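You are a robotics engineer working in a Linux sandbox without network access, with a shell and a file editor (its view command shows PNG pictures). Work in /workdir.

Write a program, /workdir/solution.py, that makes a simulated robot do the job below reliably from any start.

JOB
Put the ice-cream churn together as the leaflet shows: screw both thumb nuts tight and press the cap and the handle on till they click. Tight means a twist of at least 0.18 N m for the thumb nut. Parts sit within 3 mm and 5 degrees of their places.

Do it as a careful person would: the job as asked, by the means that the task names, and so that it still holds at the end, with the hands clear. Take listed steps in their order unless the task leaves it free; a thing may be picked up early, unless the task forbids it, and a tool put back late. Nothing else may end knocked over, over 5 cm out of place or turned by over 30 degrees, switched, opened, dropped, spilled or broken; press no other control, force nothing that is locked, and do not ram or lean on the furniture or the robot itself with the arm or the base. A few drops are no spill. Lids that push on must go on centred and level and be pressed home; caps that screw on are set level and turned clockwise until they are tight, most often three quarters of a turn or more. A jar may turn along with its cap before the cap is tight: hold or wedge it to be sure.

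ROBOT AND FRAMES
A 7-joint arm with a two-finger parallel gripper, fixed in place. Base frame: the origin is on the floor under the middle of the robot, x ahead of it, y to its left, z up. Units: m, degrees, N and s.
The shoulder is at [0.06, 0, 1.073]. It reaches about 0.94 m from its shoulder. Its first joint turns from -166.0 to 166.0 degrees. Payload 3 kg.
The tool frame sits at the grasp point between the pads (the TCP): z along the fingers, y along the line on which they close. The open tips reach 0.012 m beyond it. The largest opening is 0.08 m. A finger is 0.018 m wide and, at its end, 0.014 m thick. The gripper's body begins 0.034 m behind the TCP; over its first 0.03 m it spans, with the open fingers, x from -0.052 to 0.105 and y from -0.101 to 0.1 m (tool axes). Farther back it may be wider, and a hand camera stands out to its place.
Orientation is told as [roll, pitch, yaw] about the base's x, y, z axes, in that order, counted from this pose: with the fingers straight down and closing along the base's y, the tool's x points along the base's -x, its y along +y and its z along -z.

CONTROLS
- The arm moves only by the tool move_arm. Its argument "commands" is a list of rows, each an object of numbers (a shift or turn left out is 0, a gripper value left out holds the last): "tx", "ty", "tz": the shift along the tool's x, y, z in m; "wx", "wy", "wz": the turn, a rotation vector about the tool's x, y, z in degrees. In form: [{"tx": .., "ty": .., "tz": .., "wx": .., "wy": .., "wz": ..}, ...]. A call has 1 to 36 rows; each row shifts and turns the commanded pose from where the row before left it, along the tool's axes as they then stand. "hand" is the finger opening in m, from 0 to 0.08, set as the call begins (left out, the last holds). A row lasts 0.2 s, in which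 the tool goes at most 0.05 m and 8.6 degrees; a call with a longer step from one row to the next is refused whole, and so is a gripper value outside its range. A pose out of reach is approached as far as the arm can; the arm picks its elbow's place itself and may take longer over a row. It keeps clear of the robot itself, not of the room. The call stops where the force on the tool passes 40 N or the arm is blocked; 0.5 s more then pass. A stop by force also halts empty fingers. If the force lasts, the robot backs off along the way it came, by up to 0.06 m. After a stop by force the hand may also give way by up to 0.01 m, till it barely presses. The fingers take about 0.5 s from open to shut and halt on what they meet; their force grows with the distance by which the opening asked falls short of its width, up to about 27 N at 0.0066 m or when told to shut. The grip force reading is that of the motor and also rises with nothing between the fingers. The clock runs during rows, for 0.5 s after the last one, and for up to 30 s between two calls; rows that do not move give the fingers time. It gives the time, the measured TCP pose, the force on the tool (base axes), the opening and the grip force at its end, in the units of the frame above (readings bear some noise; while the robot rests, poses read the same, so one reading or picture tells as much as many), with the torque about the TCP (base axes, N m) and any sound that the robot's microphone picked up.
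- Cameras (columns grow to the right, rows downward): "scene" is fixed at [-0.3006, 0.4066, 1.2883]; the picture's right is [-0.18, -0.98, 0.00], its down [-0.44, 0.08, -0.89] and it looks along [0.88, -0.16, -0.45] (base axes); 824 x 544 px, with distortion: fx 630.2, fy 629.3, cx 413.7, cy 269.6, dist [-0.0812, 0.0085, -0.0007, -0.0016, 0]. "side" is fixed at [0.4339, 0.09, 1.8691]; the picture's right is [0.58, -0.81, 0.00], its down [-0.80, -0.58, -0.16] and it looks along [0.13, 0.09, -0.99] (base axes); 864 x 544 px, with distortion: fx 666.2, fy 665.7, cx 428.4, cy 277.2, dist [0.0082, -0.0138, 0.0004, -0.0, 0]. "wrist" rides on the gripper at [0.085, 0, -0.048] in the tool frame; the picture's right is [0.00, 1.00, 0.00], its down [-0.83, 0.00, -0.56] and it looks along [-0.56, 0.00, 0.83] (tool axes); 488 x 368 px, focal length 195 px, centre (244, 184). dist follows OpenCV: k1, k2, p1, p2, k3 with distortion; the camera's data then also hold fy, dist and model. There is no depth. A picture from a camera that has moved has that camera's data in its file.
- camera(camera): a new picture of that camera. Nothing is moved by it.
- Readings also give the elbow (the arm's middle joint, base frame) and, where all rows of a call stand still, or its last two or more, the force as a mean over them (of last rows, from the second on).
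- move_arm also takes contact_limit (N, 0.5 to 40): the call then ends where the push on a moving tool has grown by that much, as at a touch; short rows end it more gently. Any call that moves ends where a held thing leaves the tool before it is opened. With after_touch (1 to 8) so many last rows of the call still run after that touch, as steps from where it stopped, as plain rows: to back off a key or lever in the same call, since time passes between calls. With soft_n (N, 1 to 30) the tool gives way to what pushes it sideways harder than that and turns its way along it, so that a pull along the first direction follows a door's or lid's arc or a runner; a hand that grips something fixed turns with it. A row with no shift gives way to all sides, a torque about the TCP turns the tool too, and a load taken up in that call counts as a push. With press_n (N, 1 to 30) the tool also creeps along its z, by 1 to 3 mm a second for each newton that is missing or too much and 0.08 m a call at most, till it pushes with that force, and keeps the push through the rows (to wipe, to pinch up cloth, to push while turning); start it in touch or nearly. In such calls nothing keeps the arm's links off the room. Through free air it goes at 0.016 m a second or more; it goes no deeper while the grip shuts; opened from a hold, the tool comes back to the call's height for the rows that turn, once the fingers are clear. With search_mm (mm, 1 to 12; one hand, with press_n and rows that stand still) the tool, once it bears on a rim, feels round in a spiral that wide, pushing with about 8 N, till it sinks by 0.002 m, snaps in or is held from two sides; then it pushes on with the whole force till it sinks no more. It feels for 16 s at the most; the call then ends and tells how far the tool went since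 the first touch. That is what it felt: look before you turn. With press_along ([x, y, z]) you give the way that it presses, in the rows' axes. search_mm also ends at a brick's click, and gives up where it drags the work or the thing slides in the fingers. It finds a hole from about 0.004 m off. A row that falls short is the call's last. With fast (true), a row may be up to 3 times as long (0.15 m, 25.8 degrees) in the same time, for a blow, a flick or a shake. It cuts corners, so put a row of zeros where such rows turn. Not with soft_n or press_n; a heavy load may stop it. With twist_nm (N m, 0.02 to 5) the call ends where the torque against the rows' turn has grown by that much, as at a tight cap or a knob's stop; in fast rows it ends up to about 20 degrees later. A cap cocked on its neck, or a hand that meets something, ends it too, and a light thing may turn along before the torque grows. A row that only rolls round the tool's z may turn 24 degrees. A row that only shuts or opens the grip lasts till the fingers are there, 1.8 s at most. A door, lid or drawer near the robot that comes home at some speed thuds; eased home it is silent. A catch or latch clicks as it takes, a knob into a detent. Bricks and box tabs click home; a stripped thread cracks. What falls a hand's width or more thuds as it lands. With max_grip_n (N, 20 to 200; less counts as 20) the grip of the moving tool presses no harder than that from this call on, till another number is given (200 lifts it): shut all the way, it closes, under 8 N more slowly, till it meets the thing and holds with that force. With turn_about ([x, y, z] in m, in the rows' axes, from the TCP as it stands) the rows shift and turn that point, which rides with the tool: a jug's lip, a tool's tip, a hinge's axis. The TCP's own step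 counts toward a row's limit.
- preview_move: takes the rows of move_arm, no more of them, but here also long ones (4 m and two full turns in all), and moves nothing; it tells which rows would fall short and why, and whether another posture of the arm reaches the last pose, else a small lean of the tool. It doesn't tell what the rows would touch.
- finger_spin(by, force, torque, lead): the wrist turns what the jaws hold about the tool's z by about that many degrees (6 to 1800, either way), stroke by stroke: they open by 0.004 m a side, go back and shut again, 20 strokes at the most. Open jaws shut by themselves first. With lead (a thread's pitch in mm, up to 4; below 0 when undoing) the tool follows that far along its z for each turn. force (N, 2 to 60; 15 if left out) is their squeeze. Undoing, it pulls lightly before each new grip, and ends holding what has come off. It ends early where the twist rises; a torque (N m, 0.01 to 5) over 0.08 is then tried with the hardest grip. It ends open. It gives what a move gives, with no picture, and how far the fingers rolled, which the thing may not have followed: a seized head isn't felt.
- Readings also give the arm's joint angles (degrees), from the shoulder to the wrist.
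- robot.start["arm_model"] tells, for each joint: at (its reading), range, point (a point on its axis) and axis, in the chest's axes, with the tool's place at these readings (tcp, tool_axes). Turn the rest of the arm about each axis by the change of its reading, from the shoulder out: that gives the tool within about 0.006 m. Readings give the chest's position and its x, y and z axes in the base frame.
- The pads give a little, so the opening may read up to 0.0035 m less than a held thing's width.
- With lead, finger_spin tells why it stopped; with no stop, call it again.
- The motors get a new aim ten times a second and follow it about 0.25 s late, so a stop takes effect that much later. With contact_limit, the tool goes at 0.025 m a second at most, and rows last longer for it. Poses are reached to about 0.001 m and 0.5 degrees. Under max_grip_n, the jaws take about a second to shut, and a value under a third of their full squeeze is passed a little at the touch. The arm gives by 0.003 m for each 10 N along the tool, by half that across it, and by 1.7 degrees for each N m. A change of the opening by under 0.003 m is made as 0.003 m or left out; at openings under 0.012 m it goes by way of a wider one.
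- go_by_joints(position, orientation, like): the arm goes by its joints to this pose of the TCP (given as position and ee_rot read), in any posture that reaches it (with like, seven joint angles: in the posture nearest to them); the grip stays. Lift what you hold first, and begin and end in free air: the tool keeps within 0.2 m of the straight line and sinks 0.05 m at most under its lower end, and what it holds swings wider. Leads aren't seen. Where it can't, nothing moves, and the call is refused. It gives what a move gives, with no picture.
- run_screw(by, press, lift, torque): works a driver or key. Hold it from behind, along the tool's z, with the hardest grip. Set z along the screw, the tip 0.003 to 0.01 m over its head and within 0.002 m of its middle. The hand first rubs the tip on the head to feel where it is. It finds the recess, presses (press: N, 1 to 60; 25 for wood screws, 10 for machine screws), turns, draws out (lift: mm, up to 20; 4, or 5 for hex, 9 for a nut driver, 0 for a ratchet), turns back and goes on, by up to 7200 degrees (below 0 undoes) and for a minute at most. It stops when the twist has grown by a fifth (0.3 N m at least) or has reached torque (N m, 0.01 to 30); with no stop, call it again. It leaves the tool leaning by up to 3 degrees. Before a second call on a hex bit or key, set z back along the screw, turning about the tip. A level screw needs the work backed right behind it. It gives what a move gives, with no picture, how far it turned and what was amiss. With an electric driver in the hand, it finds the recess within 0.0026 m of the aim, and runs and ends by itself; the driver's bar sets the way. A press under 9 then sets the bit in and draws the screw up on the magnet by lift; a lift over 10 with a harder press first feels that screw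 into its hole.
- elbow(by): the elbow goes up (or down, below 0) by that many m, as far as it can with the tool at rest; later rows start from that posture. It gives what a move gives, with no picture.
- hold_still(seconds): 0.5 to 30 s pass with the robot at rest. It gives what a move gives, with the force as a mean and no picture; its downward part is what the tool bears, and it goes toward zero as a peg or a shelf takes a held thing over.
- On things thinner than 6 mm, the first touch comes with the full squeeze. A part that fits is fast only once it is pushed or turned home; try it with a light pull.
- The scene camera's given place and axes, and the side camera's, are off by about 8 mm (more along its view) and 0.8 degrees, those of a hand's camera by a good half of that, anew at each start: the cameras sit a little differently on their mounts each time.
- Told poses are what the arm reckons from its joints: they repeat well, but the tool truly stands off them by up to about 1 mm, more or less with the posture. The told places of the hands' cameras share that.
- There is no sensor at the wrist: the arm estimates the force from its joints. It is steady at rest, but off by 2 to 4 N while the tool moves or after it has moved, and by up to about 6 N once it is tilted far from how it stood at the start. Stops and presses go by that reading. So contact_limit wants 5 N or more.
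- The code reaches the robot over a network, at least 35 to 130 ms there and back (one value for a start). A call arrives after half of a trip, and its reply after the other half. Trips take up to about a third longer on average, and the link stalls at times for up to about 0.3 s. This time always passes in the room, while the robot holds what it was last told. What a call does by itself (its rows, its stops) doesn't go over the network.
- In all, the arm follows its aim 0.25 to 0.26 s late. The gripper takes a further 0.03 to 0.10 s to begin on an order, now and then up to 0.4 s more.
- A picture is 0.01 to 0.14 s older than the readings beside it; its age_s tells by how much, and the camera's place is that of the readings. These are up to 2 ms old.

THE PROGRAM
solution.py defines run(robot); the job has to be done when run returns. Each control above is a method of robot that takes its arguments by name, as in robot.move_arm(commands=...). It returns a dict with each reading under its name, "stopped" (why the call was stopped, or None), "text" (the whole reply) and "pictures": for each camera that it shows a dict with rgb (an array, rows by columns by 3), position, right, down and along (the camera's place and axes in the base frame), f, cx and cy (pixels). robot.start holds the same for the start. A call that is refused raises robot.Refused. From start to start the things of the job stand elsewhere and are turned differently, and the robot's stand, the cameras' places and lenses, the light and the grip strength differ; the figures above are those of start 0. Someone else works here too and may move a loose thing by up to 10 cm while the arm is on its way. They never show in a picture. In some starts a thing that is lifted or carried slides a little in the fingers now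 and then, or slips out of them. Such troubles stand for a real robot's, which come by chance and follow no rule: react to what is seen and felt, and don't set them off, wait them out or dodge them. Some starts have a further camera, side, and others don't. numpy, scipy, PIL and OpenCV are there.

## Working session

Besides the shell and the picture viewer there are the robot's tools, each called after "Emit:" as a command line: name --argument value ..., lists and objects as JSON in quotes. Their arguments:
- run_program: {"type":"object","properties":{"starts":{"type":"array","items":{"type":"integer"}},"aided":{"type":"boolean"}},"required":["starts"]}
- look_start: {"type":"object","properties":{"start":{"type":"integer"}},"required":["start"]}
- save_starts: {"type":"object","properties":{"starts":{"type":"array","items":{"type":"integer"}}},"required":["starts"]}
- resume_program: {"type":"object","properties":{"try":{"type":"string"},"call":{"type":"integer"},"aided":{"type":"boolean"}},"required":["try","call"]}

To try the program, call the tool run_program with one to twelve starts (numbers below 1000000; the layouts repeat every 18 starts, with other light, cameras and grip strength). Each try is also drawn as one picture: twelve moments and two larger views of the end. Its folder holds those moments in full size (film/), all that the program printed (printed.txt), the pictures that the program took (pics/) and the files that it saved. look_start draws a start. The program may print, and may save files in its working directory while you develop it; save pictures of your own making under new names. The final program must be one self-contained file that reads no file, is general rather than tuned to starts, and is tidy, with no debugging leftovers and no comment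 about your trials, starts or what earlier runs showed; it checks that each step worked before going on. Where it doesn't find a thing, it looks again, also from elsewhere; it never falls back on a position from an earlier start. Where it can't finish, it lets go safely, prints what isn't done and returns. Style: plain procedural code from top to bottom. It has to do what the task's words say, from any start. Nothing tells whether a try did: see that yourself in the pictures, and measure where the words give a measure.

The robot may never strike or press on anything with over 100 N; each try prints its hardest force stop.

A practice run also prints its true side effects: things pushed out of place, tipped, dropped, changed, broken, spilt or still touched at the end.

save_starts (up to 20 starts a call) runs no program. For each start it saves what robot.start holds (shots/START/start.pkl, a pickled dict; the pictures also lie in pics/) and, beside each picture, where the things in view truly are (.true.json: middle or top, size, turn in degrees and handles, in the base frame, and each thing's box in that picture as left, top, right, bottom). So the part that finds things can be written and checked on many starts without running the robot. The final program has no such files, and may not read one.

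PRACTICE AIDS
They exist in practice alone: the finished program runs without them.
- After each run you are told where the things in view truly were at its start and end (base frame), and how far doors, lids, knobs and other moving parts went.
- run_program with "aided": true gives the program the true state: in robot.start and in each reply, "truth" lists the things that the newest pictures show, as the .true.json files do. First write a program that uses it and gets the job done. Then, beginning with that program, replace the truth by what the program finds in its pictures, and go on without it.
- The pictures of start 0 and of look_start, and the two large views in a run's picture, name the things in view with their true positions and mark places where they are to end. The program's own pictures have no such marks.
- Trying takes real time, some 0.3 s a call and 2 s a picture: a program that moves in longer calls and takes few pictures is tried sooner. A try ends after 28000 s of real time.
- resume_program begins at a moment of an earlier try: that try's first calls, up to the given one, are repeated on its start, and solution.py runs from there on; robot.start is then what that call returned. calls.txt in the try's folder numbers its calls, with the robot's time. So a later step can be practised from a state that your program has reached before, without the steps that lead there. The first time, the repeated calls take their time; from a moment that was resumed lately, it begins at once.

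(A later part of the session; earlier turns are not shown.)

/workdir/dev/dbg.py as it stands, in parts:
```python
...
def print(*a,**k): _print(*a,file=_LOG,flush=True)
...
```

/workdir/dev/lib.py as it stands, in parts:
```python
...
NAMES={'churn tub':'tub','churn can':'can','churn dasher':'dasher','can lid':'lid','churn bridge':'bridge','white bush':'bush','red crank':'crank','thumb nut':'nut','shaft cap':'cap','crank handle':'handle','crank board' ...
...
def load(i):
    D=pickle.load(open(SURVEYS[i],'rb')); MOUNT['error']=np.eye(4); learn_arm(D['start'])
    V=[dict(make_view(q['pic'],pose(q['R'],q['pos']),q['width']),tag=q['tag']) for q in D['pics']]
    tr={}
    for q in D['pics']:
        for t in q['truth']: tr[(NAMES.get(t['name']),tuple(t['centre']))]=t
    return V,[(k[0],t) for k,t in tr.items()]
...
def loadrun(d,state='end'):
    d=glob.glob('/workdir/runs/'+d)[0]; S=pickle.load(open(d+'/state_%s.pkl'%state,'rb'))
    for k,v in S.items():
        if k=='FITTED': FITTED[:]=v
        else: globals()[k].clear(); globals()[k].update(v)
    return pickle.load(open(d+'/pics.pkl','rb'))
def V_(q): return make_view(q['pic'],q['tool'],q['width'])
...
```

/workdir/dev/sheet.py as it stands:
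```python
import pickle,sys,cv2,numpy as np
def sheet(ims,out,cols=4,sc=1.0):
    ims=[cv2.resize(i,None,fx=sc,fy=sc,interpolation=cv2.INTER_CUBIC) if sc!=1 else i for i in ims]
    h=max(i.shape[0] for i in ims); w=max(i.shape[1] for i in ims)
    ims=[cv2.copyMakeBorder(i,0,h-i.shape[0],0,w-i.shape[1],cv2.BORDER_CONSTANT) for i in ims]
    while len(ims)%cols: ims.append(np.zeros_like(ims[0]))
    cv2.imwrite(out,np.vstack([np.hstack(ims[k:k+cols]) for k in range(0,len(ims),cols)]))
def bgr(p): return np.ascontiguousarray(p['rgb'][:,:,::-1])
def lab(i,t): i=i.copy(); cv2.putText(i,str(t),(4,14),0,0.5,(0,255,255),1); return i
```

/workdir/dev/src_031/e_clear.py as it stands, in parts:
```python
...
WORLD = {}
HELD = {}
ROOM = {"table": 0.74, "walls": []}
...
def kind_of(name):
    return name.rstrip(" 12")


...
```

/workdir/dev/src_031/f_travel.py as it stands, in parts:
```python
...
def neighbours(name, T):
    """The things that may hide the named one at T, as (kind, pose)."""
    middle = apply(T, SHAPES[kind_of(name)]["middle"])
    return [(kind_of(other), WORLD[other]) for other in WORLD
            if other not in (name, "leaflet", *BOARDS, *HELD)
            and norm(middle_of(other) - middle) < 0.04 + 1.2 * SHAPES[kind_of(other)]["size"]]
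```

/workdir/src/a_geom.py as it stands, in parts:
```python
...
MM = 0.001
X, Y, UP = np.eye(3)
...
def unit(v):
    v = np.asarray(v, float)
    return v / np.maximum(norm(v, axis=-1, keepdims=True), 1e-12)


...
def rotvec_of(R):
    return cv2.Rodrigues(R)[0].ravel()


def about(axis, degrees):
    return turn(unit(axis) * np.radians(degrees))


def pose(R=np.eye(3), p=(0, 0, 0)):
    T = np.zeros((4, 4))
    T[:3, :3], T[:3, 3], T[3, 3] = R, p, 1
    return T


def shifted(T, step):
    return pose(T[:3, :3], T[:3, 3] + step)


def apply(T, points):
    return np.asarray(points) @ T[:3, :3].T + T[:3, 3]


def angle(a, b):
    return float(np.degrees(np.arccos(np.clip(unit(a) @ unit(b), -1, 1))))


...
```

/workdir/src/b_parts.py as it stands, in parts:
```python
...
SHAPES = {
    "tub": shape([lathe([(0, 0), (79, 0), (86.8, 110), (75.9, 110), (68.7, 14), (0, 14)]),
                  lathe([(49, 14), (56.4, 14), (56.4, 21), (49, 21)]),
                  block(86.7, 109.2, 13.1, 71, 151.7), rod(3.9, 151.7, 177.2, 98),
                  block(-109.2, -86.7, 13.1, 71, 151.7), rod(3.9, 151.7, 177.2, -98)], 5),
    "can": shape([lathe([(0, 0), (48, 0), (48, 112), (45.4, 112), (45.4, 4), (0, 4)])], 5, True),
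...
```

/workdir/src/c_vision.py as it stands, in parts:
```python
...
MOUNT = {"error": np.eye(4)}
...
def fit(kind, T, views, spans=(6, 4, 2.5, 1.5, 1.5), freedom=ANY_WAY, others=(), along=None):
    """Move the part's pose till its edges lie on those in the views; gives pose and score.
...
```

View /workdir/v/t.png

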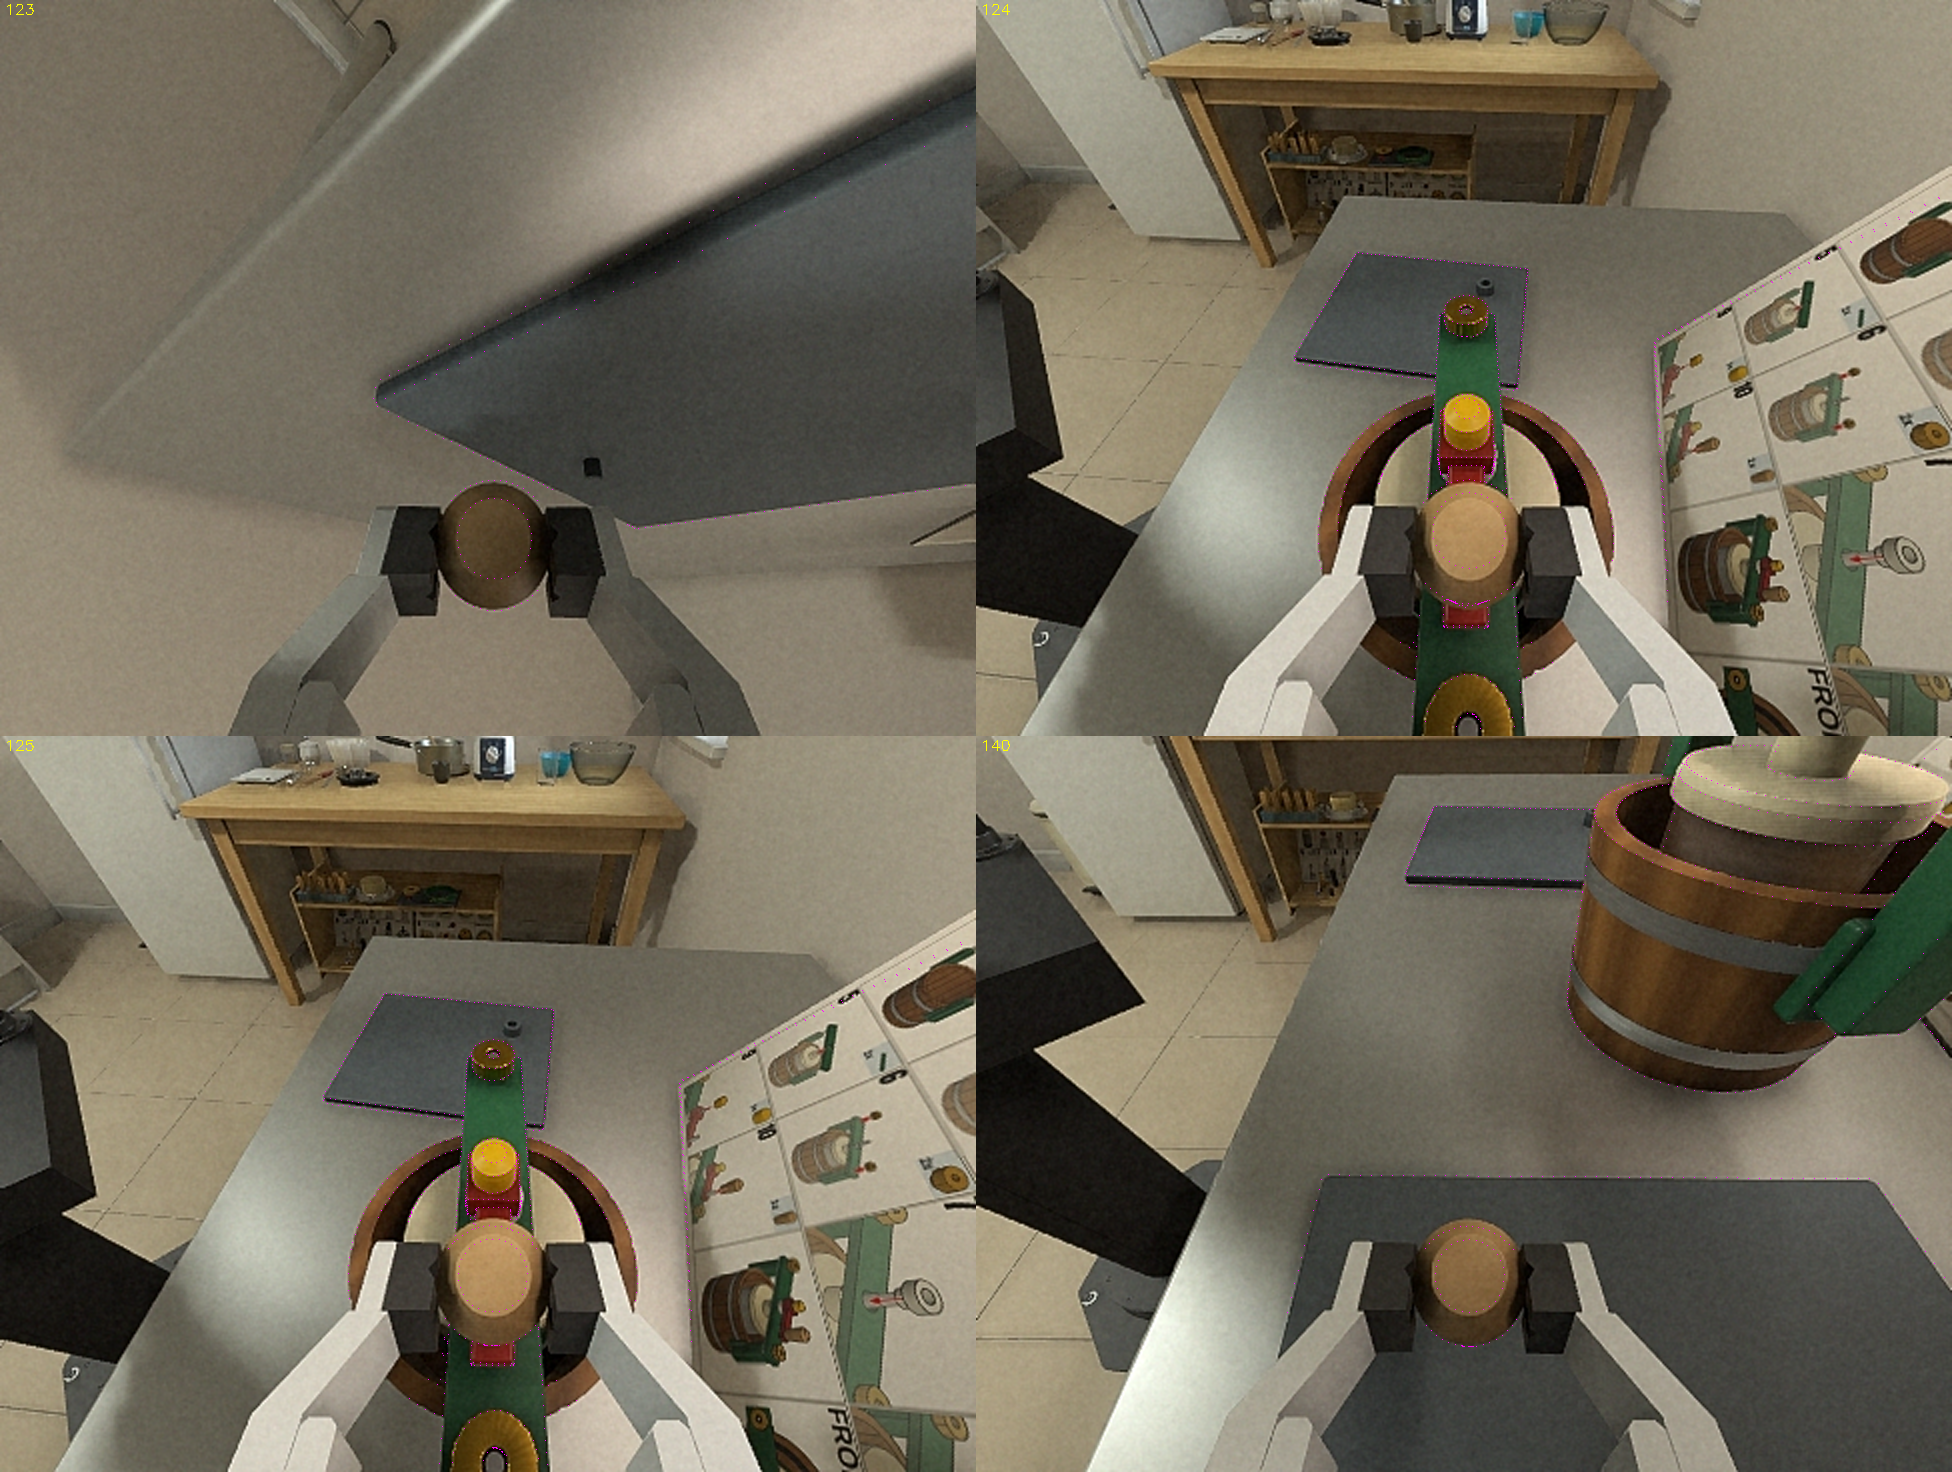

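```bash
cd /workdir/dev; cat t_grip2.py | head -40; cat > t_hand.py <<'E'
# collect all in-hand pictures with truth
from lib import *
out=[]
for d in sorted(glob.glob('/workdir/runs/0[23]*_start*')):
    if int(d.split('/')[-1][:3])<24 or not os.path.exists(d+'/state_end.pkl'): continue
    try: P=loadrun(d.split('/')[-1])
    except Exception as e: continue
    for i,q in enumerate(P):
        if q.get('held') and q.get('truth') and q['width']>.0015:
            name=list(q['held'])[0]; k=kind_of(name); T=q['tool']@q['held'][name]; m=apply(T,SHAPES[k]['middle'])
            ts=[t for t in q['truth'] if NAMES.get(t['name'])==k]
            if not ts: continue
            t=min(ts,key=lambda t:norm(m-t['centre']))
            out.append(dict(q,run=d.split('/')[-1],i=i,name=name,t=t,room=dict(ROOM)))
pickle.dump(out,open('/workdir/dev/hand.pkl','wb')); print(len(out))
E
OMP_NUM_THREADS=1 python3 t_hand.py
```

```text
import pickle,numpy as np
R=pickle.load(open('/tmp/g1.pkl','rb'))+pickle.load(open('/tmp/g2.pkl','rb')); print(len(R))
def pick(o,m): 
    b=max(o); b=o[0] if b[0]<o[0][0]+m else b
    return b
for k in ('can','dasher','lid','bridge','nut','bush','crank','cap','handle'):
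    rs=[r for r in R if r['name'].startswith(k)]; s=k+' n%d '%len(rs)
    for key,m in (('old',.06),('new',.06),('new',.03)):
        e=[]
        for r in rs:
            b=pick(r[key],m); z=b[3] if (b[1]>1.3 or abs(b[2])>2.5) else r['z']; e.append((z-r['true'])*1000)
        e=np.array(e); s+='| %s%.2f bad %d minscore %.2f %s '%(key,m,(abs(e)>2.3).sum(),min(pick(r[key],m)[0] for r in rs),np.round(e[abs(e)>2.3])[:8])
    print(s)
for r in R:
    if r['name']=='dasher' and (abs(r['z']-r['true'])>.002 or abs(max(r['new'])[1])>1.5): print(r['run'],r['i'],'%.1f'%((r['z']-r['true'])*1000),' '.join('%.2f/%.1f'%o[:2] for o in r['new']))
print()
for r in R:
    if r['name'] in ('crank','handle','bridge'):
        b=pick(r['new'],.06); z=b[3] if (b[1]>1.3 or abs(b[2])>2.5) else r['z']
        if abs(z-r['true'])>.0023: print(r['run'],r['i'],r['name'],'true drop %.1f tilt %s'%((r['z']-r['true'])*1000,r['tilt']),'first %.2f/%.1f/%.1f'%r['new'][0][:3],' '.join('%.2f/%.1f/%.1f'%o[:3] for o in sorted(r['new'])[::-1][:4]))
622
```

```bash
cd /workdir/dev; cat > t_hand2.py <<'E'
from lib import *
H=pickle.load(open('hand.pkl','rb')); part=int(sys.argv[1]); R=[]
for q in H[part::2]:
    if set(q['world'])-set(SHAPES)-{'nut 1','nut 2'}: continue
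    ROOM.clear(); ROOM.update(q['room']); WORLD.clear(); WORLD.update(q['world']); HELD.clear(); HELD.update(q['held']); MOUNT['error']=q['mount']
    view=V_(q); name=q['name']
    kind, tool, grip = kind_of(name), view["tool"], HELD[name]
    axis, others = tool[:3, 1], neighbours(name, tool @ grip)
    down = unit(np.cross(axis, np.cross(axis, UP)))
    arm = tool[:3, :3] @ apply(grip, SHAPES[kind]["middle"])
    freedom, swings = np.array([[*down, 0, 0, 0]]), (0,)
    if abs(np.cross(arm, down) @ axis) > 8 * MM:
        freedom, swings = np.vstack([freedom, [*np.cross(axis, arm), *axis]]), (0, 8, -8, 16, -16)
    def rec(T,score):
        change = inv(tool) @ T @ inv(grip)
        return dict(score=score,slid=tool[:3, :3] @ change[:3, 3] @ down*1000,swung=np.degrees(rotvec_of(change[:3,:3])[1]),err=(apply(T,SHAPES[kind]['middle'])-q['t']['centre'])@down*1000,tilt=angle(T[:3,2],UP)-q['t']['tilt'])
    opts=[]
    for slide, swung in product(np.arange(0, min(SHAPES[kind]["high"][2] / 2, 0.016), 3 * MM), swings):
        guess = shifted(tool @ pose(about(Y, swung)) @ grip, slide * down)
        opts.append(rec(*fit(kind, guess, [view], (3, 2, 1.5), freedom, others, down)))
    same=rec(tool@grip,fit(kind,tool@grip,[view],(1.5,),freedom*1e-9+0,others,down)[1]) if 0 else rec(tool@grip,0)
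    ray=unit(apply(tool@grip,SHAPES[kind]['middle'])-view['T'][:3,3])
    R.append(dict(run=q['run'],i=q['i'],name=name,opts=opts,same=same,sight=angle(ray,down),endon=min(angle(ray,(tool@grip)[:3,2]),angle(ray,-(tool@grip)[:3,2]))))
pickle.dump(R,open('/tmp/h%d.pkl'%part,'wb'))
E
(OMP_NUM_THREADS=1 python3 t_hand2.py 0 & OMP_NUM_THREADS=1 python3 t_hand2.py 1; wait)
cat > t_hand3.py <<'E'
import pickle,numpy as np
R=pickle.load(open('/tmp/h0.pkl','rb'))+pickle.load(open('/tmp/h1.pkl','rb')); R.sort(key=lambda r:(r['name'],r['run'],r['i']))
def sl(o): return o['slid']>1.3 or abs(o['swung'])>2.5
def cur(r):
    b=max(r['opts'],key=lambda o:o['score']-.005*abs(o['slid'])-.006*abs(o['swung'])-.02*sl(o)); return b
for r in R:
    b=cur(r); f=b if sl(b) else r['same']
    if sl(b) or abs(f['err'])>2.3 or abs(f['tilt'])>3.5:
        o=r['opts'][0]
        print('%-6s %s %3d sight %2.0f end %2.0f | was err %4.1f tilt %4.1f | first %.2f/%4.1f/%4.1f | best %.2f/%4.1f/%5.1f -> err %4.1f tilt %4.1f %s'%(r['name'],r['run'][:3]+r['run'][-3:],r['i'],r['sight'],r['endon'],r['same']['err'],r['same']['tilt'],o['score'],o['slid'],o['swung'],b['score'],b['slid'],b['swung'],f['err'],f['tilt'],'BAD' if abs(f['err'])>2.3 or abs(f['tilt'])>3.5 else ''))
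E
python3 t_hand3.py
```

```text
bridge 025t36  49 sight 41 end 41 | was err -1.2 tilt -1.9 | first 0.39/ 3.8/ 0.0 | best 0.44/ 3.9/  0.2 -> err  2.6 tilt -1.7 BAD
bridge 025t36  50 sight 39 end 39 | was err  3.3 tilt -0.5 | first 0.42/ 0.4/-0.1 | best 0.43/ 0.5/ -0.1 -> err  3.3 tilt -0.5 BAD
bridge 025t38  51 sight 45 end 45 | was err -3.0 tilt -0.7 | first 0.31/-0.2/-0.2 | best 0.31/-0.2/ -0.2 -> err -3.0 tilt -0.7 BAD
bridge 025t38  52 sight 45 end 45 | was err -2.4 tilt -0.6 | first 0.30/ 0.0/ 0.2 | best 0.30/ 0.0/  0.2 -> err -2.4 tilt -0.6 BAD
bridge 025t39 117 sight 57 end 56 | was err -1.5 tilt 10.4 | first 0.14/ 0.2/ 0.4 | best 0.28/-1.0/ -3.4 -> err -1.2 tilt 11.0 BAD
bridge 025t39 118 sight 53 end 53 | was err -0.3 tilt -11.8 | first 0.23/ 1.5/-0.2 | best 0.24/ 1.5/ -0.2 -> err  1.3 tilt -11.9 BAD
bridge 025t39 119 sight 52 end 52 | was err  0.3 tilt -11.8 | first 0.23/-0.0/ 0.0 | best 0.23/-0.0/  0.0 -> err  0.3 tilt -11.8 BAD
bridge 025t41  48 sight 39 end 40 | was err -3.9 tilt -3.9 | first 0.39/ 0.5/-3.7 | best 0.39/ 0.5/ -3.7 -> err -1.2 tilt -0.4 
bridge 029t33   8 sight 21 end 21 | was err -6.0 tilt -3.4 | first 0.06/-2.7/-2.2 | best 0.06/-2.7/ -2.2 -> err -6.0 tilt -3.4 BAD
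bridge 031t58  93 sight 11 end 15 | was err  0.8 tilt -171.9 | first 0.48/-0.7/-0.3 | best 0.50/-0.6/ -0.1 -> err  0.8 tilt -171.9 BAD
bridge 031t58  94 sight 15 end 15 | was err -0.1 tilt -178.9 | first 0.51/-0.9/ 0.1 | best 0.57/-0.8/  0.2 -> err -0.1 tilt -178.9 BAD
bridge 034t55  26 sight 48 end 89 | was err -0.9 tilt -0.4 | first 0.57/ 1.8/ 0.3 | best 0.58/ 1.9/  0.4 -> err  0.8 tilt -0.4 
bridge 034t55  59 sight 40 end 40 | was err -3.0 tilt -2.9 | first 0.65/ 0.6/-2.9 | best 0.65/ 0.6/ -2.9 -> err -0.7 tilt -0.1 
bridge 037t85  48 sight 39 end 40 | was err -9.0 tilt -10.8 | first 0.17/-4.5/-4.0 | best 0.37/ 2.5/-11.1 -> err  0.1 tilt  0.0 
bush   036t65  19 sight 13 end 33 | was err  5.2 tilt -100.8 | first 0.24/-3.5/ 0.0 | best 0.24/-3.5/  0.0 -> err  5.2 tilt -100.8 BAD
bush   036t65  20 sight 32 end 33 | was err  7.4 tilt -138.8 | first 0.20/ 2.3/ 0.0 | best 0.20/ 2.3/  0.0 -> err  9.7 tilt -138.8 BAD
bush   036t65  21 sight 32 end 32 | was err  9.4 tilt -138.8 | first 0.20/-0.7/ 0.0 | best 0.20/-0.7/  0.0 -> err  9.4 tilt -138.8 BAD
bush   036t65  61 sight 46 end 51 | was err  2.0 tilt -56.3 | first 0.19/-0.3/ 0.0 | best 0.19/-0.3/  0.0 -> err  2.0 tilt -56.3 BAD
bush   036t65  62 sight 51 end 51 | was err  2.6 tilt -64.9 | first 0.17/-0.4/ 0.0 | best 0.17/-0.4/  0.0 -> err  2.6 tilt -64.9 BAD
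bush   036t65  63 sight 51 end 51 | was err  2.5 tilt -60.6 | first 0.17/-0.2/ 0.0 | best 0.18/ 0.8/  0.0 -> err  2.5 tilt -60.6 BAD
bush   036t65  64 sight 51 end 51 | was err  3.2 tilt -57.9 | first 0.18/-0.5/ 0.0 | best 0.18/-0.5/  0.0 -> err  3.2 tilt -57.9 BAD
bush   036t65  65 sight 51 end 51 | was err  2.8 tilt -57.9 | first 0.20/-0.4/ 0.0 | best 0.20/ 0.9/  0.0 -> err  2.8 tilt -57.9 BAD
bush   036t65  66 sight 51 end 51 | was err  3.1 tilt -56.9 | first 0.22/-0.6/ 0.0 | best 0.22/-0.6/  0.0 -> err  3.1 tilt -56.9 BAD
bush   036t65  67 sight 51 end 51 | was err  3.0 tilt -56.9 | first 0.21/-0.1/ 0.0 | best 0.21/-0.1/  0.0 -> err  3.0 tilt -56.9 BAD
bush   036t65  68 sight 51 end 51 | was err  3.4 tilt -56.9 | first 0.18/-0.0/ 0.0 | best 0.18/-0.0/  0.0 -> err  3.4 tilt -56.9 BAD
bush   036t65  69 sight 51 end 51 | was err  3.2 tilt -56.7 | first 0.17/-0.5/ 0.0 | best 0.17/-0.5/  0.0 -> err  3.2 tilt -56.7 BAD
bush   036t65  70 sight 51 end 51 | was err  2.8 tilt -56.8 | first 0.20/-0.2/ 0.0 | best 0.20/-0.2/  0.0 -> err  2.8 tilt -56.8 BAD
bush   036t65  71 sight 51 end 51 | was err  3.0 tilt -56.8 | first 0.21/-0.1/ 0.0 | best 0.21/-0.1/  0.0 -> err  3.0 tilt -56.8 BAD
bush   036t65  72 sight 51 end 51 | was err  3.1 tilt -56.7 | first 0.20/-0.6/ 0.0 | best 0.20/-0.6/  0.0 -> err  3.1 tilt -56.7 BAD
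bush   036t65  73 sight 51 end 51 | was err  2.9 tilt -56.8 | first 0.23/-0.6/ 0.0 | best 0.23/-0.6/  0.0 -> err  2.9 tilt -56.8 BAD
bush   036t65  74 sight 51 end 51 | was err  3.1 tilt -56.9 | first 0.21/-0.7/ 0.0 | best 0.21/-0.7/  0.0 -> err  3.1 tilt -56.9 BAD
bush   036t65  75 sight 51 end 51 | was err  3.2 tilt -56.9 | first 0.19/-0.5/ 0.0 | best 0.19/-0.5/  0.0 -> err  3.2 tilt -56.9 BAD
bush   036t65  76 sight 51 end 51 | was err  3.3 tilt -56.9 | first 0.18/-0.4/ 0.0 | best 0.18/-0.4/  0.0 -> err  3.3 tilt -56.9 BAD
bush   036t65  77 sight 51 end 51 | was err  2.9 tilt -56.9 | first 0.19/-0.6/ 0.0 | best 0.19/-0.6/  0.0 -> err  2.9 tilt -56.9 BAD
bush   036t65  85 sight 44 end 51 | was err  1.0 tilt -55.0 | first 0.24/ 0.5/ 0.0 | best 0.24/ 0.5/  0.0 -> err  1.0 tilt -55.0 BAD
bush   036t65  86 sight 51 end 51 | was err  0.9 tilt -67.7 | first 0.22/ 0.3/ 0.0 | best 0.22/ 0.3/  0.0 -> err  0.9 tilt -67.7 BAD
bush   036t65  87 sight 51 end 51 | was err  0.9 tilt -67.7 | first 0.23/-0.0/ 0.0 | best 0.23/-0.0/  0.0 -> err  0.9 tilt -67.7 BAD
bush   036t65  88 sight 51 end 51 | was err  0.8 tilt -67.9 | first 0.23/ 0.2/ 0.0 | best 0.23/ 0.2/  0.0 -> err  0.8 tilt -67.9 BAD
bush   036t65  89 sight 51 end 51 | was err  1.1 tilt -67.6 | first 0.24/-0.4/ 0.0 | best 0.24/-0.4/  0.0 -> err  1.1 tilt -67.6 BAD
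bush   036t65  90 sight 51 end 51 | was err  0.8 tilt -67.9 | first 0.23/ 0.2/ 0.0 | best 0.23/ 0.2/  0.0 -> err  0.8 tilt -67.9 BAD
bush   036t65  91 sight 51 end 51 | was err  1.0 tilt -67.9 | first 0.24/-0.1/ 0.0 | best 0.24/-0.1/  0.0 -> err  1.0 tilt -67.9 BAD
bush   036t65  92 sight 51 end 51 | was err  1.0 tilt -67.9 | first 0.25/ 0.0/ 0.0 | best 0.25/ 0.0/  0.0 -> err  1.0 tilt -67.9 BAD
bush   036t65  93 sight 52 end 51 | was err  1.0 tilt -67.5 | first 0.25/ 0.0/ 0.0 | best 0.25/ 0.0/  0.0 -> err  1.0 tilt -67.5 BAD
bush   036t65  94 sight 51 end 51 | was err  0.8 tilt -67.9 | first 0.25/ 0.2/ 0.0 | best 0.25/ 0.2/  0.0 -> err  0.8 tilt -67.9 BAD
bush   036t65  95 sight 51 end 51 | was err  1.0 tilt -67.7 | first 0.25/-0.2/ 0.0 | best 0.25/-0.2/  0.0 -> err  1.0 tilt -67.7 BAD
bush   036t65  96 sight 51 end 51 | was err  1.8 tilt -67.9 | first 0.25/-0.4/ 0.0 | best 0.25/-0.4/  0.0 -> err  1.8 tilt -67.9 BAD
bush   036t65  97 sight 51 end 51 | was err  1.0 tilt -67.8 | first 0.22/-0.3/ 0.0 | best 0.22/-0.3/  0.0 -> err  1.0 tilt -67.8 BAD
bush   036t65  98 sight 51 end 51 | was err  0.9 tilt -67.6 | first 0.23/ 0.3/ 0.0 | best 0.23/ 0.3/  0.0 -> err  0.9 tilt -67.6 BAD
bush   036t65  99 sight 51 end 51 | was err  1.0 tilt -67.8 | first 0.25/ 0.2/ 0.0 | best 0.25/ 0.2/  0.0 -> err  1.0 tilt -67.8 BAD
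bush   036t65 100 sight 51 end 51 | was err  0.9 tilt -67.8 | first 0.25/ 0.0/ 0.0 | best 0.25/ 0.0/  0.0 -> err  0.9 tilt -67.8 BAD
bush   036t65 101 sight 52 end 51 | was err  1.4 tilt -67.7 | first 0.26/-0.3/ 0.0 | best 0.26/-0.3/  0.0 -> err  1.4 tilt -67.7 BAD
bush   036t65 109 sight 71 end 10 | was err -1.2 tilt -1.5 | first 0.65/ 0.7/-3.4 | best 0.65/ 0.7/ -3.4 -> err -1.3 tilt  1.9 
bush   036t65 110 sight  7 end  7 | was err -0.8 tilt -1.9 | first 0.53/ 1.6/ 0.0 | best 0.53/ 1.6/  0.0 -> err  0.7 tilt -1.9 
can    024t18  25 sight 43 end 43 | was err -4.0 tilt -0.5 | first 0.13/ 0.3/ 0.0 | best 0.52/ 3.0/  0.0 -> err -1.0 tilt -0.5 
can    025t45  21 sight 44 end 44 | was err -3.3 tilt  0.1 | first 0.13/ 0.0/ 0.0 | best 0.41/ 3.5/  0.0 -> err  0.2 tilt  0.1 
can    025t48  21 sight 29 end 29 | was err -0.7 tilt -0.8 | first 0.27/-0.2/ 0.0 | best 0.32/ 2.1/  0.0 -> err  1.3 tilt -0.8 
can    031t58  32 sight 44 end 44 | was err -10.8 tilt  0.3 | first 0.04/ 0.3/ 0.0 | best 0.31/ 9.2/  0.0 -> err -1.7 tilt  0.3 
cap    037t85 105 sight 68 end 49 | was err  2.5 tilt -11.4 | first 0.12/ 1.1/ 0.0 | best 0.20/ 3.4/  0.0 -> err  5.9 tilt -11.4 BAD
cap    037t85 106 sight 47 end 47 | was err  5.5 tilt -48.9 | first 0.13/-0.3/ 0.0 | best 0.13/-0.3/  0.0 -> err  5.5 tilt -48.9 BAD
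cap    037t85 107 sight 47 end 47 | was err  5.4 tilt -48.8 | first 0.15/ 0.1/ 0.0 | best 0.21/ 1.0/  0.0 -> err  5.4 tilt -48.8 BAD
crank  035t71  42 sight 70 end 53 | was err -16.7 tilt -150.3 | first 0.37/-0.5/ 4.3 | best 0.37/-0.7/  4.5 -> err -15.2 tilt -154.1 BAD
crank  035t71  43 sight 56 end 57 | was err -15.9 tilt -173.8 | first 0.33/ 0.0/-0.7 | best 0.33/-0.2/ -0.5 -> err -15.9 tilt -173.8 BAD
dasher 025t38  30 sight 34 end 34 | was err -6.2 tilt -0.7 | first 0.12/-0.8/ 0.0 | best 0.41/ 4.6/  0.0 -> err -1.6 tilt -0.7 
dasher 025t38  31 sight 34 end 34 | was err -5.9 tilt  0.1 | first 0.11/-1.9/ 0.0 | best 0.35/ 5.1/  0.0 -> err -0.8 tilt  0.1 
dasher 025t38  32 sight 34 end 34 | was err -5.8 tilt  0.1 | first 0.17/ 3.8/ 0.0 | best 0.39/ 4.7/  0.0 -> err -1.1 tilt  0.1 
dasher 025t45  31 sight 34 end 34 | was err -5.7 tilt  0.2 | first 0.43/ 5.5/ 0.0 | best 0.59/ 6.5/  0.0 -> err  0.8 tilt  0.2 
dasher 025t45  33 sight 33 end 33 | was err -6.6 tilt  0.5 | first 0.25/-1.9/ 0.0 | best 0.51/ 6.9/  0.0 -> err  0.3 tilt  0.5 
dasher 025t45  34 sight 34 end 34 | was err -8.7 tilt  0.3 | first 0.24/-0.2/ 0.0 | best 0.52/ 7.2/  0.0 -> err -1.5 tilt  0.3 
dasher 025t45  35 sight 34 end 34 | was err -8.8 tilt  0.3 | first 0.30/ 0.0/ 0.0 | best 0.52/ 8.8/  0.0 -> err  0.0 tilt  0.3 
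dasher 025t45  36 sight 34 end 34 | was err -8.6 tilt  0.5 | first 0.26/ 0.1/ 0.0 | best 0.54/ 7.7/  0.0 -> err -0.8 tilt  0.5 
dasher 025t45  37 sight 34 end 34 | was err -8.6 tilt  0.2 | first 0.19/ 0.8/ 0.0 | best 0.56/ 8.8/  0.0 -> err  0.2 tilt  0.2 
dasher 025t45  38 sight 34 end 34 | was err -8.5 tilt  0.3 | first 0.25/-0.2/ 0.0 | best 0.53/ 8.6/  0.0 -> err  0.2 tilt  0.3 
dasher 025t45  39 sight 34 end 34 | was err -8.8 tilt  0.4 | first 0.27/-0.2/ 0.0 | best 0.53/ 7.7/  0.0 -> err -1.1 tilt  0.4 
dasher 025t50  30 sight 32 end 32 | was err -3.7 tilt -0.8 | first 0.29/-0.1/ 0.0 | best 0.39/ 2.4/  0.0 -> err -1.3 tilt -0.8 
dasher 030t69  35 sight 32 end 32 | was err -7.4 tilt  0.3 | first 0.06/-0.1/ 0.0 | best 0.32/ 8.3/  0.0 -> err  0.9 tilt  0.3 
dasher 030t69  36 sight 32 end 32 | was err -14.3 tilt -0.8 | first 0.16/ 0.7/ 0.0 | best 0.33/13.0/  0.0 -> err -1.3 tilt -0.8 
dasher 030t69  37 sight 32 end 32 | was err -13.7 tilt  0.2 | first 0.14/ 1.5/ 0.0 | best 0.39/13.4/  0.0 -> err -0.3 tilt  0.2 
dasher 030t69  38 sight 31 end 31 | was err -12.2 tilt  0.1 | first 0.20/-0.4/ 0.0 | best 0.35/11.6/  0.0 -> err -0.6 tilt  0.1 
dasher 030t69  39 sight 31 end 31 | was err -12.1 tilt  0.2 | first 0.16/-0.2/ 0.0 | best 0.38/11.8/  0.0 -> err -0.3 tilt  0.2 
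dasher 030t69  40 sight 32 end 31 | was err -12.2 tilt  0.4 | first 0.14/ 0.1/ 0.0 | best 0.36/11.9/  0.0 -> err -0.3 tilt  0.4 
dasher 030t69  41 sight 31 end 31 | was err -12.2 tilt -0.7 | first 0.19/-0.3/ 0.0 | best 0.39/12.0/  0.0 -> err -0.2 tilt -0.7 
dasher 030t69  42 sight 31 end 32 | was err -12.5 tilt  0.2 | first 0.18/-0.2/ 0.0 | best 0.35/12.0/  0.0 -> err -0.5 tilt  0.2 
dasher 030t69  43 sight 32 end 31 | was err -12.2 tilt  0.4 | first 0.18/ 1.2/ 0.0 | best 0.36/11.5/  0.0 -> err -0.7 tilt  0.4 
dasher 030t69  44 sight 31 end 31 | was err -12.1 tilt -0.6 | first 0.16/ 0.4/ 0.0 | best 0.37/11.2/  0.0 -> err -0.9 tilt -0.6 
dasher 030t69  45 sight 32 end 32 | was err -12.1 tilt  0.3 | first 0.16/ 0.6/ 0.0 | best 0.36/13.3/  0.0 -> err  1.2 tilt  0.3 
dasher 030t69  46 sight 31 end 32 | was err -12.4 tilt -0.8 | first 0.16/-0.1/ 0.0 | best 0.36/12.3/  0.0 -> err -0.1 tilt -0.8 
dasher 030t69  47 sight 32 end 31 | was err -12.1 tilt  0.4 | first 0.15/-0.5/ 0.0 | best 0.37/11.4/  0.0 -> err -0.7 tilt  0.4 
dasher 030t69  48 sight 31 end 32 | was err -12.2 tilt -0.8 | first 0.17/-0.4/ 0.0 | best 0.38/11.9/  0.0 -> err -0.3 tilt -0.8 
dasher 030t69  49 sight 31 end 32 | was err -12.4 tilt  0.2 | first 0.19/-0.4/ 0.0 | best 0.37/11.8/  0.0 -> err -0.6 tilt  0.2 
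dasher 030t69  50 sight 32 end 31 | was err -12.1 tilt -0.7 | first 0.17/-0.1/ 0.0 | best 0.36/11.6/  0.0 -> err -0.5 tilt -0.7 
dasher 030t69  51 sight 31 end 31 | was err -17.0 tilt -0.6 | first 0.18/ 3.9/ 0.0 | best 0.18/ 3.9/  0.0 -> err -13.1 tilt -0.6 BAD
dasher 030t69  52 sight 31 end 31 | was err -13.3 tilt -1.9 | first 0.16/-0.4/ 0.0 | best 0.29/13.4/  0.0 -> err  0.1 tilt -1.9 
dasher 030t69  53 sight 31 end 31 | was err -13.1 tilt -0.8 | first 0.18/ 0.0/ 0.0 | best 0.18/ 0.0/  0.0 -> err -13.1 tilt -0.8 BAD
dasher 030t69  54 sight 31 end 31 | was err -13.2 tilt -0.9 | first 0.17/-0.1/ 0.0 | best 0.17/-0.1/  0.0 -> err -13.2 tilt -0.9 BAD
dasher 030t69  55 sight 31 end 31 | was err -13.0 tilt -0.9 | first 0.16/ 0.0/ 0.0 | best 0.27/13.3/  0.0 -> err  0.3 tilt -0.9 
dasher 030t69  56 sight 31 end 31 | was err -13.1 tilt -0.9 | first 0.15/ 0.2/ 0.0 | best 0.25/11.5/  0.0 -> err -1.6 tilt -0.9 
dasher 030t69  57 sight 31 end 31 | was err -13.0 tilt -0.9 | first 0.13/-0.0/ 0.0 | best 0.25/11.3/  0.0 -> err -1.7 tilt -0.9 
dasher 030t69  58 sight 31 end 31 | was err -13.0 tilt -1.0 | first 0.14/-0.0/ 0.0 | best 0.27/11.7/  0.0 -> err -1.3 tilt -1.0 
dasher 030t69  59 sight 31 end 31 | was err -13.1 tilt  0.4 | first 0.14/-0.0/ 0.0 | best 0.27/11.4/  0.0 -> err -1.7 tilt  0.4 
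dasher 030t69  60 sight 31 end 31 | was err -13.0 tilt -0.9 | first 0.13/ 0.1/ 0.0 | best 0.30/11.8/  0.0 -> err -1.2 tilt -0.9 
dasher 030t69  61 sight 31 end 31 | was err -13.1 tilt -0.9 | first 0.13/ 2.4/ 0.0 | best 0.31/11.8/  0.0 -> err -1.4 tilt -0.9 
dasher 030t69  62 sight 30 end 30 | was err -10.5 tilt -0.9 | first 0.11/-0.1/ 0.0 | best 0.32/10.4/  0.0 -> err -0.1 tilt -0.9 
dasher 030t69  63 sight 30 end 30 | was err -10.6 tilt -0.9 | first 0.12/ 0.1/ 0.0 | best 0.30/ 9.3/  0.0 -> err -1.3 tilt -0.9 
dasher 030t69  64 sight 30 end 30 | was err -10.4 tilt  0.4 | first 0.12/ 0.2/ 0.0 | best 0.31/10.6/  0.0 -> err  0.1 tilt  0.4 
dasher 030t69  65 sight 30 end 30 | was err -10.8 tilt -0.9 | first 0.12/-0.1/ 0.0 | best 0.33/11.0/  0.0 -> err  0.1 tilt -0.9 
dasher 030t69  66 sight 30 end 30 | was err -10.6 tilt -0.9 | first 0.14/ 0.4/ 0.0 | best 0.34/11.3/  0.0 -> err  0.7 tilt -0.9 
dasher 031t55  47 sight 33 end 33 | was err -15.0 tilt  0.3 | first 0.15/ 2.0/ 0.0 | best 0.57/15.3/  0.0 -> err  0.3 tilt  0.3 
dasher 032t59  26 sight 19 end 19 | was err -0.5 tilt  0.2 | first 0.32/ 0.5/ 0.5 | best 0.42/ 1.4/  0.6 -> err  0.9 tilt  0.5 
dasher 033t66  78 sight 34 end 34 | was err -4.4 tilt  0.2 | first 0.17/ 1.5/ 0.0 | best 0.38/ 4.3/  0.0 -> err -0.0 tilt  0.2 
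dasher 037t85  29 sight 33 end 33 | was err -10.0 tilt  0.1 | first 0.13/-0.1/ 0.0 | best 0.50/10.4/  0.0 -> err  0.4 tilt  0.1 
handle 030t57  59 sight 69 end  2 | was err -1.0 tilt  0.2 | first 0.41/ 0.2/ 2.9 | best 0.51/ 0.1/-14.8 -> err -4.4 tilt 15.0 BAD
handle 030t57  60 sight 12 end 12 | was err -1.7 tilt -10.9 | first 0.32/-1.2/ 0.0 | best 0.32/ 0.5/  0.0 -> err -1.7 tilt -10.9 BAD
handle 037t73 138 sight  9 end 25 | was err -0.6 tilt  1.0 | first 0.27/ 5.3/ 0.0 | best 0.27/ 5.3/  0.0 -> err  4.7 tilt  1.0 BAD
handle 037t73 139 sight  8 end 24 | was err  4.9 tilt  1.0 | first 0.27/-1.0/ 0.0 | best 0.27/-1.0/  0.0 -> err  4.9 tilt  1.0 BAD
handle 037t78 123 sight 81 end  6 | was err -0.1 tilt -0.4 | first 0.49/ 0.1/-7.0 | best 0.66/ 0.2/ -7.5 -> err -2.0 tilt  7.1 BAD
handle 037t78 124 sight 16 end 13 | was err  0.5 tilt -7.2 | first 0.36/ 5.9/ 0.0 | best 0.36/ 6.0/  0.0 -> err  6.5 tilt -7.2 BAD
handle 037t78 125 sight 15 end 12 | was err  6.9 tilt -6.9 | first 0.36/-0.3/ 0.0 | best 0.36/-0.3/  0.0 -> err  6.9 tilt -6.9 BAD
handle 037t78 126 sight 15 end 12 | was err  7.2 tilt -7.0 | first 0.37/-0.2/ 0.0 | best 0.37/-0.2/  0.0 -> err  7.2 tilt -7.0 BAD
handle 037t78 127 sight 15 end 12 | was err  7.0 tilt -6.9 | first 0.37/-1.8/ 0.0 | best 0.37/-1.8/  0.0 -> err  7.0 tilt -6.9 BAD
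handle 037t78 128 sight 15 end 12 | was err  6.9 tilt -7.0 | first 0.38/-0.6/ 0.0 | best 0.38/-0.6/  0.0 -> err  6.9 tilt -7.0 BAD
handle 037t78 129 sight 15 end 12 | was err  6.8 tilt -6.0 | first 0.37/-0.7/ 0.0 | best 0.37/-0.7/  0.0 -> err  6.8 tilt -6.0 BAD
handle 037t78 130 sight 15 end 12 | was err  7.1 tilt -6.0 | first 0.37/ 0.0/ 0.0 | best 0.37/ 0.0/  0.0 -> err  7.1 tilt -6.0 BAD
handle 037t78 131 sight 15 end 12 | was err  6.9 tilt -6.0 | first 0.38/-0.4/ 0.0 | best 0.38/-0.4/  0.0 -> err  6.9 tilt -6.0 BAD
handle 037t78 132 sight 15 end 12 | was err  6.3 tilt -6.4 | first 0.36/ 0.4/ 0.0 | best 0.36/ 0.4/  0.0 -> err  6.3 tilt -6.4 BAD
handle 037t78 133 sight 15 end 12 | was err  6.5 tilt -5.8 | first 0.37/ 0.4/ 0.0 | best 0.37/ 0.4/  0.0 -> err  6.5 tilt -5.8 BAD
handle 037t78 134 sight 15 end 12 | was err  6.8 tilt -6.1 | first 0.37/-0.5/ 0.0 | best 0.37/-0.5/  0.0 -> err  6.8 tilt -6.1 BAD
handle 037t78 135 sight 15 end 12 | was err  6.9 tilt -5.8 | first 0.37/-1.1/ 0.0 | best 0.37/-1.1/  0.0 -> err  6.9 tilt -5.8 BAD
handle 037t78 136 sight 15 end 12 | was err  7.1 tilt -5.3 | first 0.38/-0.1/ 0.0 | best 0.38/-0.1/  0.0 -> err  7.1 tilt -5.3 BAD
handle 037t78 137 sight 15 end 12 | was err  7.1 tilt -5.9 | first 0.38/ 1.1/ 0.0 | best 0.38/ 1.1/  0.0 -> err  7.1 tilt -5.9 BAD
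handle 037t78 138 sight 15 end 12 | was err  7.1 tilt -5.4 | first 0.37/-0.2/ 0.0 | best 0.37/-0.2/  0.0 -> err  7.1 tilt -5.4 BAD
handle 037t78 139 sight 15 end 12 | was err  7.3 tilt -5.7 | first 0.38/ 1.1/ 0.0 | best 0.38/ 1.3/  0.0 -> err  7.3 tilt -5.7 BAD
handle 037t78 140 sight 12 end 12 | was err  7.0 tilt -5.7 | first 0.48/-4.1/ 0.0 | best 0.48/-4.1/  0.0 -> err  7.0 tilt -5.7 BAD
lid    024t26  59 sight 15 end 15 | was err -3.1 tilt -1.5 | first 0.38/ 2.9/ 0.0 | best 0.38/ 2.9/  0.0 -> err -0.2 tilt -1.5 
lid    025t38  41 sight 15 end 15 | was err -1.5 tilt -0.8 | first 0.24/ 2.1/ 0.0 | best 0.25/ 2.0/  0.0 -> err  0.5 tilt -0.8 
lid    025t38  42 sight 15 end 15 | was err -6.6 tilt  0.1 | first 0.57/ 4.3/ 0.0 | best 0.57/ 4.3/  0.0 -> err -2.3 tilt  0.1 BAD
lid    025t39 108 sight 21 end 13 | was err -2.3 tilt  0.9 | first 0.27/ 1.4/ 0.0 | best 0.28/ 1.5/  0.0 -> err -0.8 tilt  0.9 
lid    025t39 109 sight 13 end 13 | was err -1.5 tilt  0.1 | first 0.27/ 1.5/ 0.0 | best 0.28/ 1.8/  0.0 -> err  0.3 tilt  0.1 
lid    025t40  56 sight 16 end 16 | was err -2.6 tilt  0.1 | first 0.34/ 2.5/ 0.0 | best 0.34/ 2.4/  0.0 -> err -0.2 tilt  0.1 
lid    025t42  39 sight 12 end 11 | was err -1.0 tilt -0.6 | first 0.45/ 3.0/ 0.0 | best 0.45/ 3.0/  0.0 -> err  1.9 tilt -0.6 
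lid    025t45  66 sight  8 end 15 | was err -0.7 tilt -0.2 | first 0.40/ 1.8/ 0.0 | best 0.40/ 1.8/  0.0 -> err  1.0 tilt -0.2 
lid    025t45  91 sight 22 end 15 | was err -5.3 tilt  1.4 | first 0.27/ 5.4/ 0.0 | best 0.27/ 5.5/  0.0 -> err  0.2 tilt  1.4 
lid    025t45 101 sight  8 end 15 | was err -1.0 tilt  0.4 | first 0.44/ 1.7/ 0.0 | best 0.44/ 1.7/  0.0 -> err  0.7 tilt  0.4 
lid    025t45 161 sight 23 end 15 | was err -11.9 tilt  0.4 | first 0.56/11.7/ 0.0 | best 0.56/11.7/  0.0 -> err -0.3 tilt  0.4 
lid    025t47  38 sight 15 end 15 | was err -0.8 tilt -0.9 | first 0.24/ 1.7/ 0.0 | best 0.24/ 1.7/  0.0 -> err  0.9 tilt -0.9 
lid    030t62  40 sight 15 end 15 | was err  0.1 tilt -0.6 | first 0.24/ 1.6/ 0.0 | best 0.24/ 1.6/  0.0 -> err  1.7 tilt -0.6 
lid    031t55  57 sight 13 end 13 | was err -0.6 tilt -0.8 | first 0.36/ 2.2/ 0.0 | best 0.36/ 2.2/  0.0 -> err  1.6 tilt -0.8 
lid    037t81  39 sight 13 end 13 | was err  0.3 tilt -0.7 | first 0.28/ 2.0/ 0.0 | best 0.28/ 2.0/  0.0 -> err  2.3 tilt -0.7 BAD
nut 2  031t71 104 sight 36 end 36 | was err -2.2 tilt -0.9 | first 0.52/ 3.4/ 0.0 | best 0.52/ 3.4/  0.0 -> err  1.2 tilt -0.9 
nut 2  037t73  68 sight 76 end 54 | was err -1.5 tilt  4.5 | first 0.32/ 0.1/ 0.0 | best 0.32/ 0.1/  0.0 -> err -1.5 tilt  4.5 BAD
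nut 2  037t73  69 sight 36 end 54 | was err -1.7 tilt  5.0 | first 0.36/ 1.1/ 0.0 | best 0.36/ 1.1/  0.0 -> err -1.7 tilt  5.0 BAD
```

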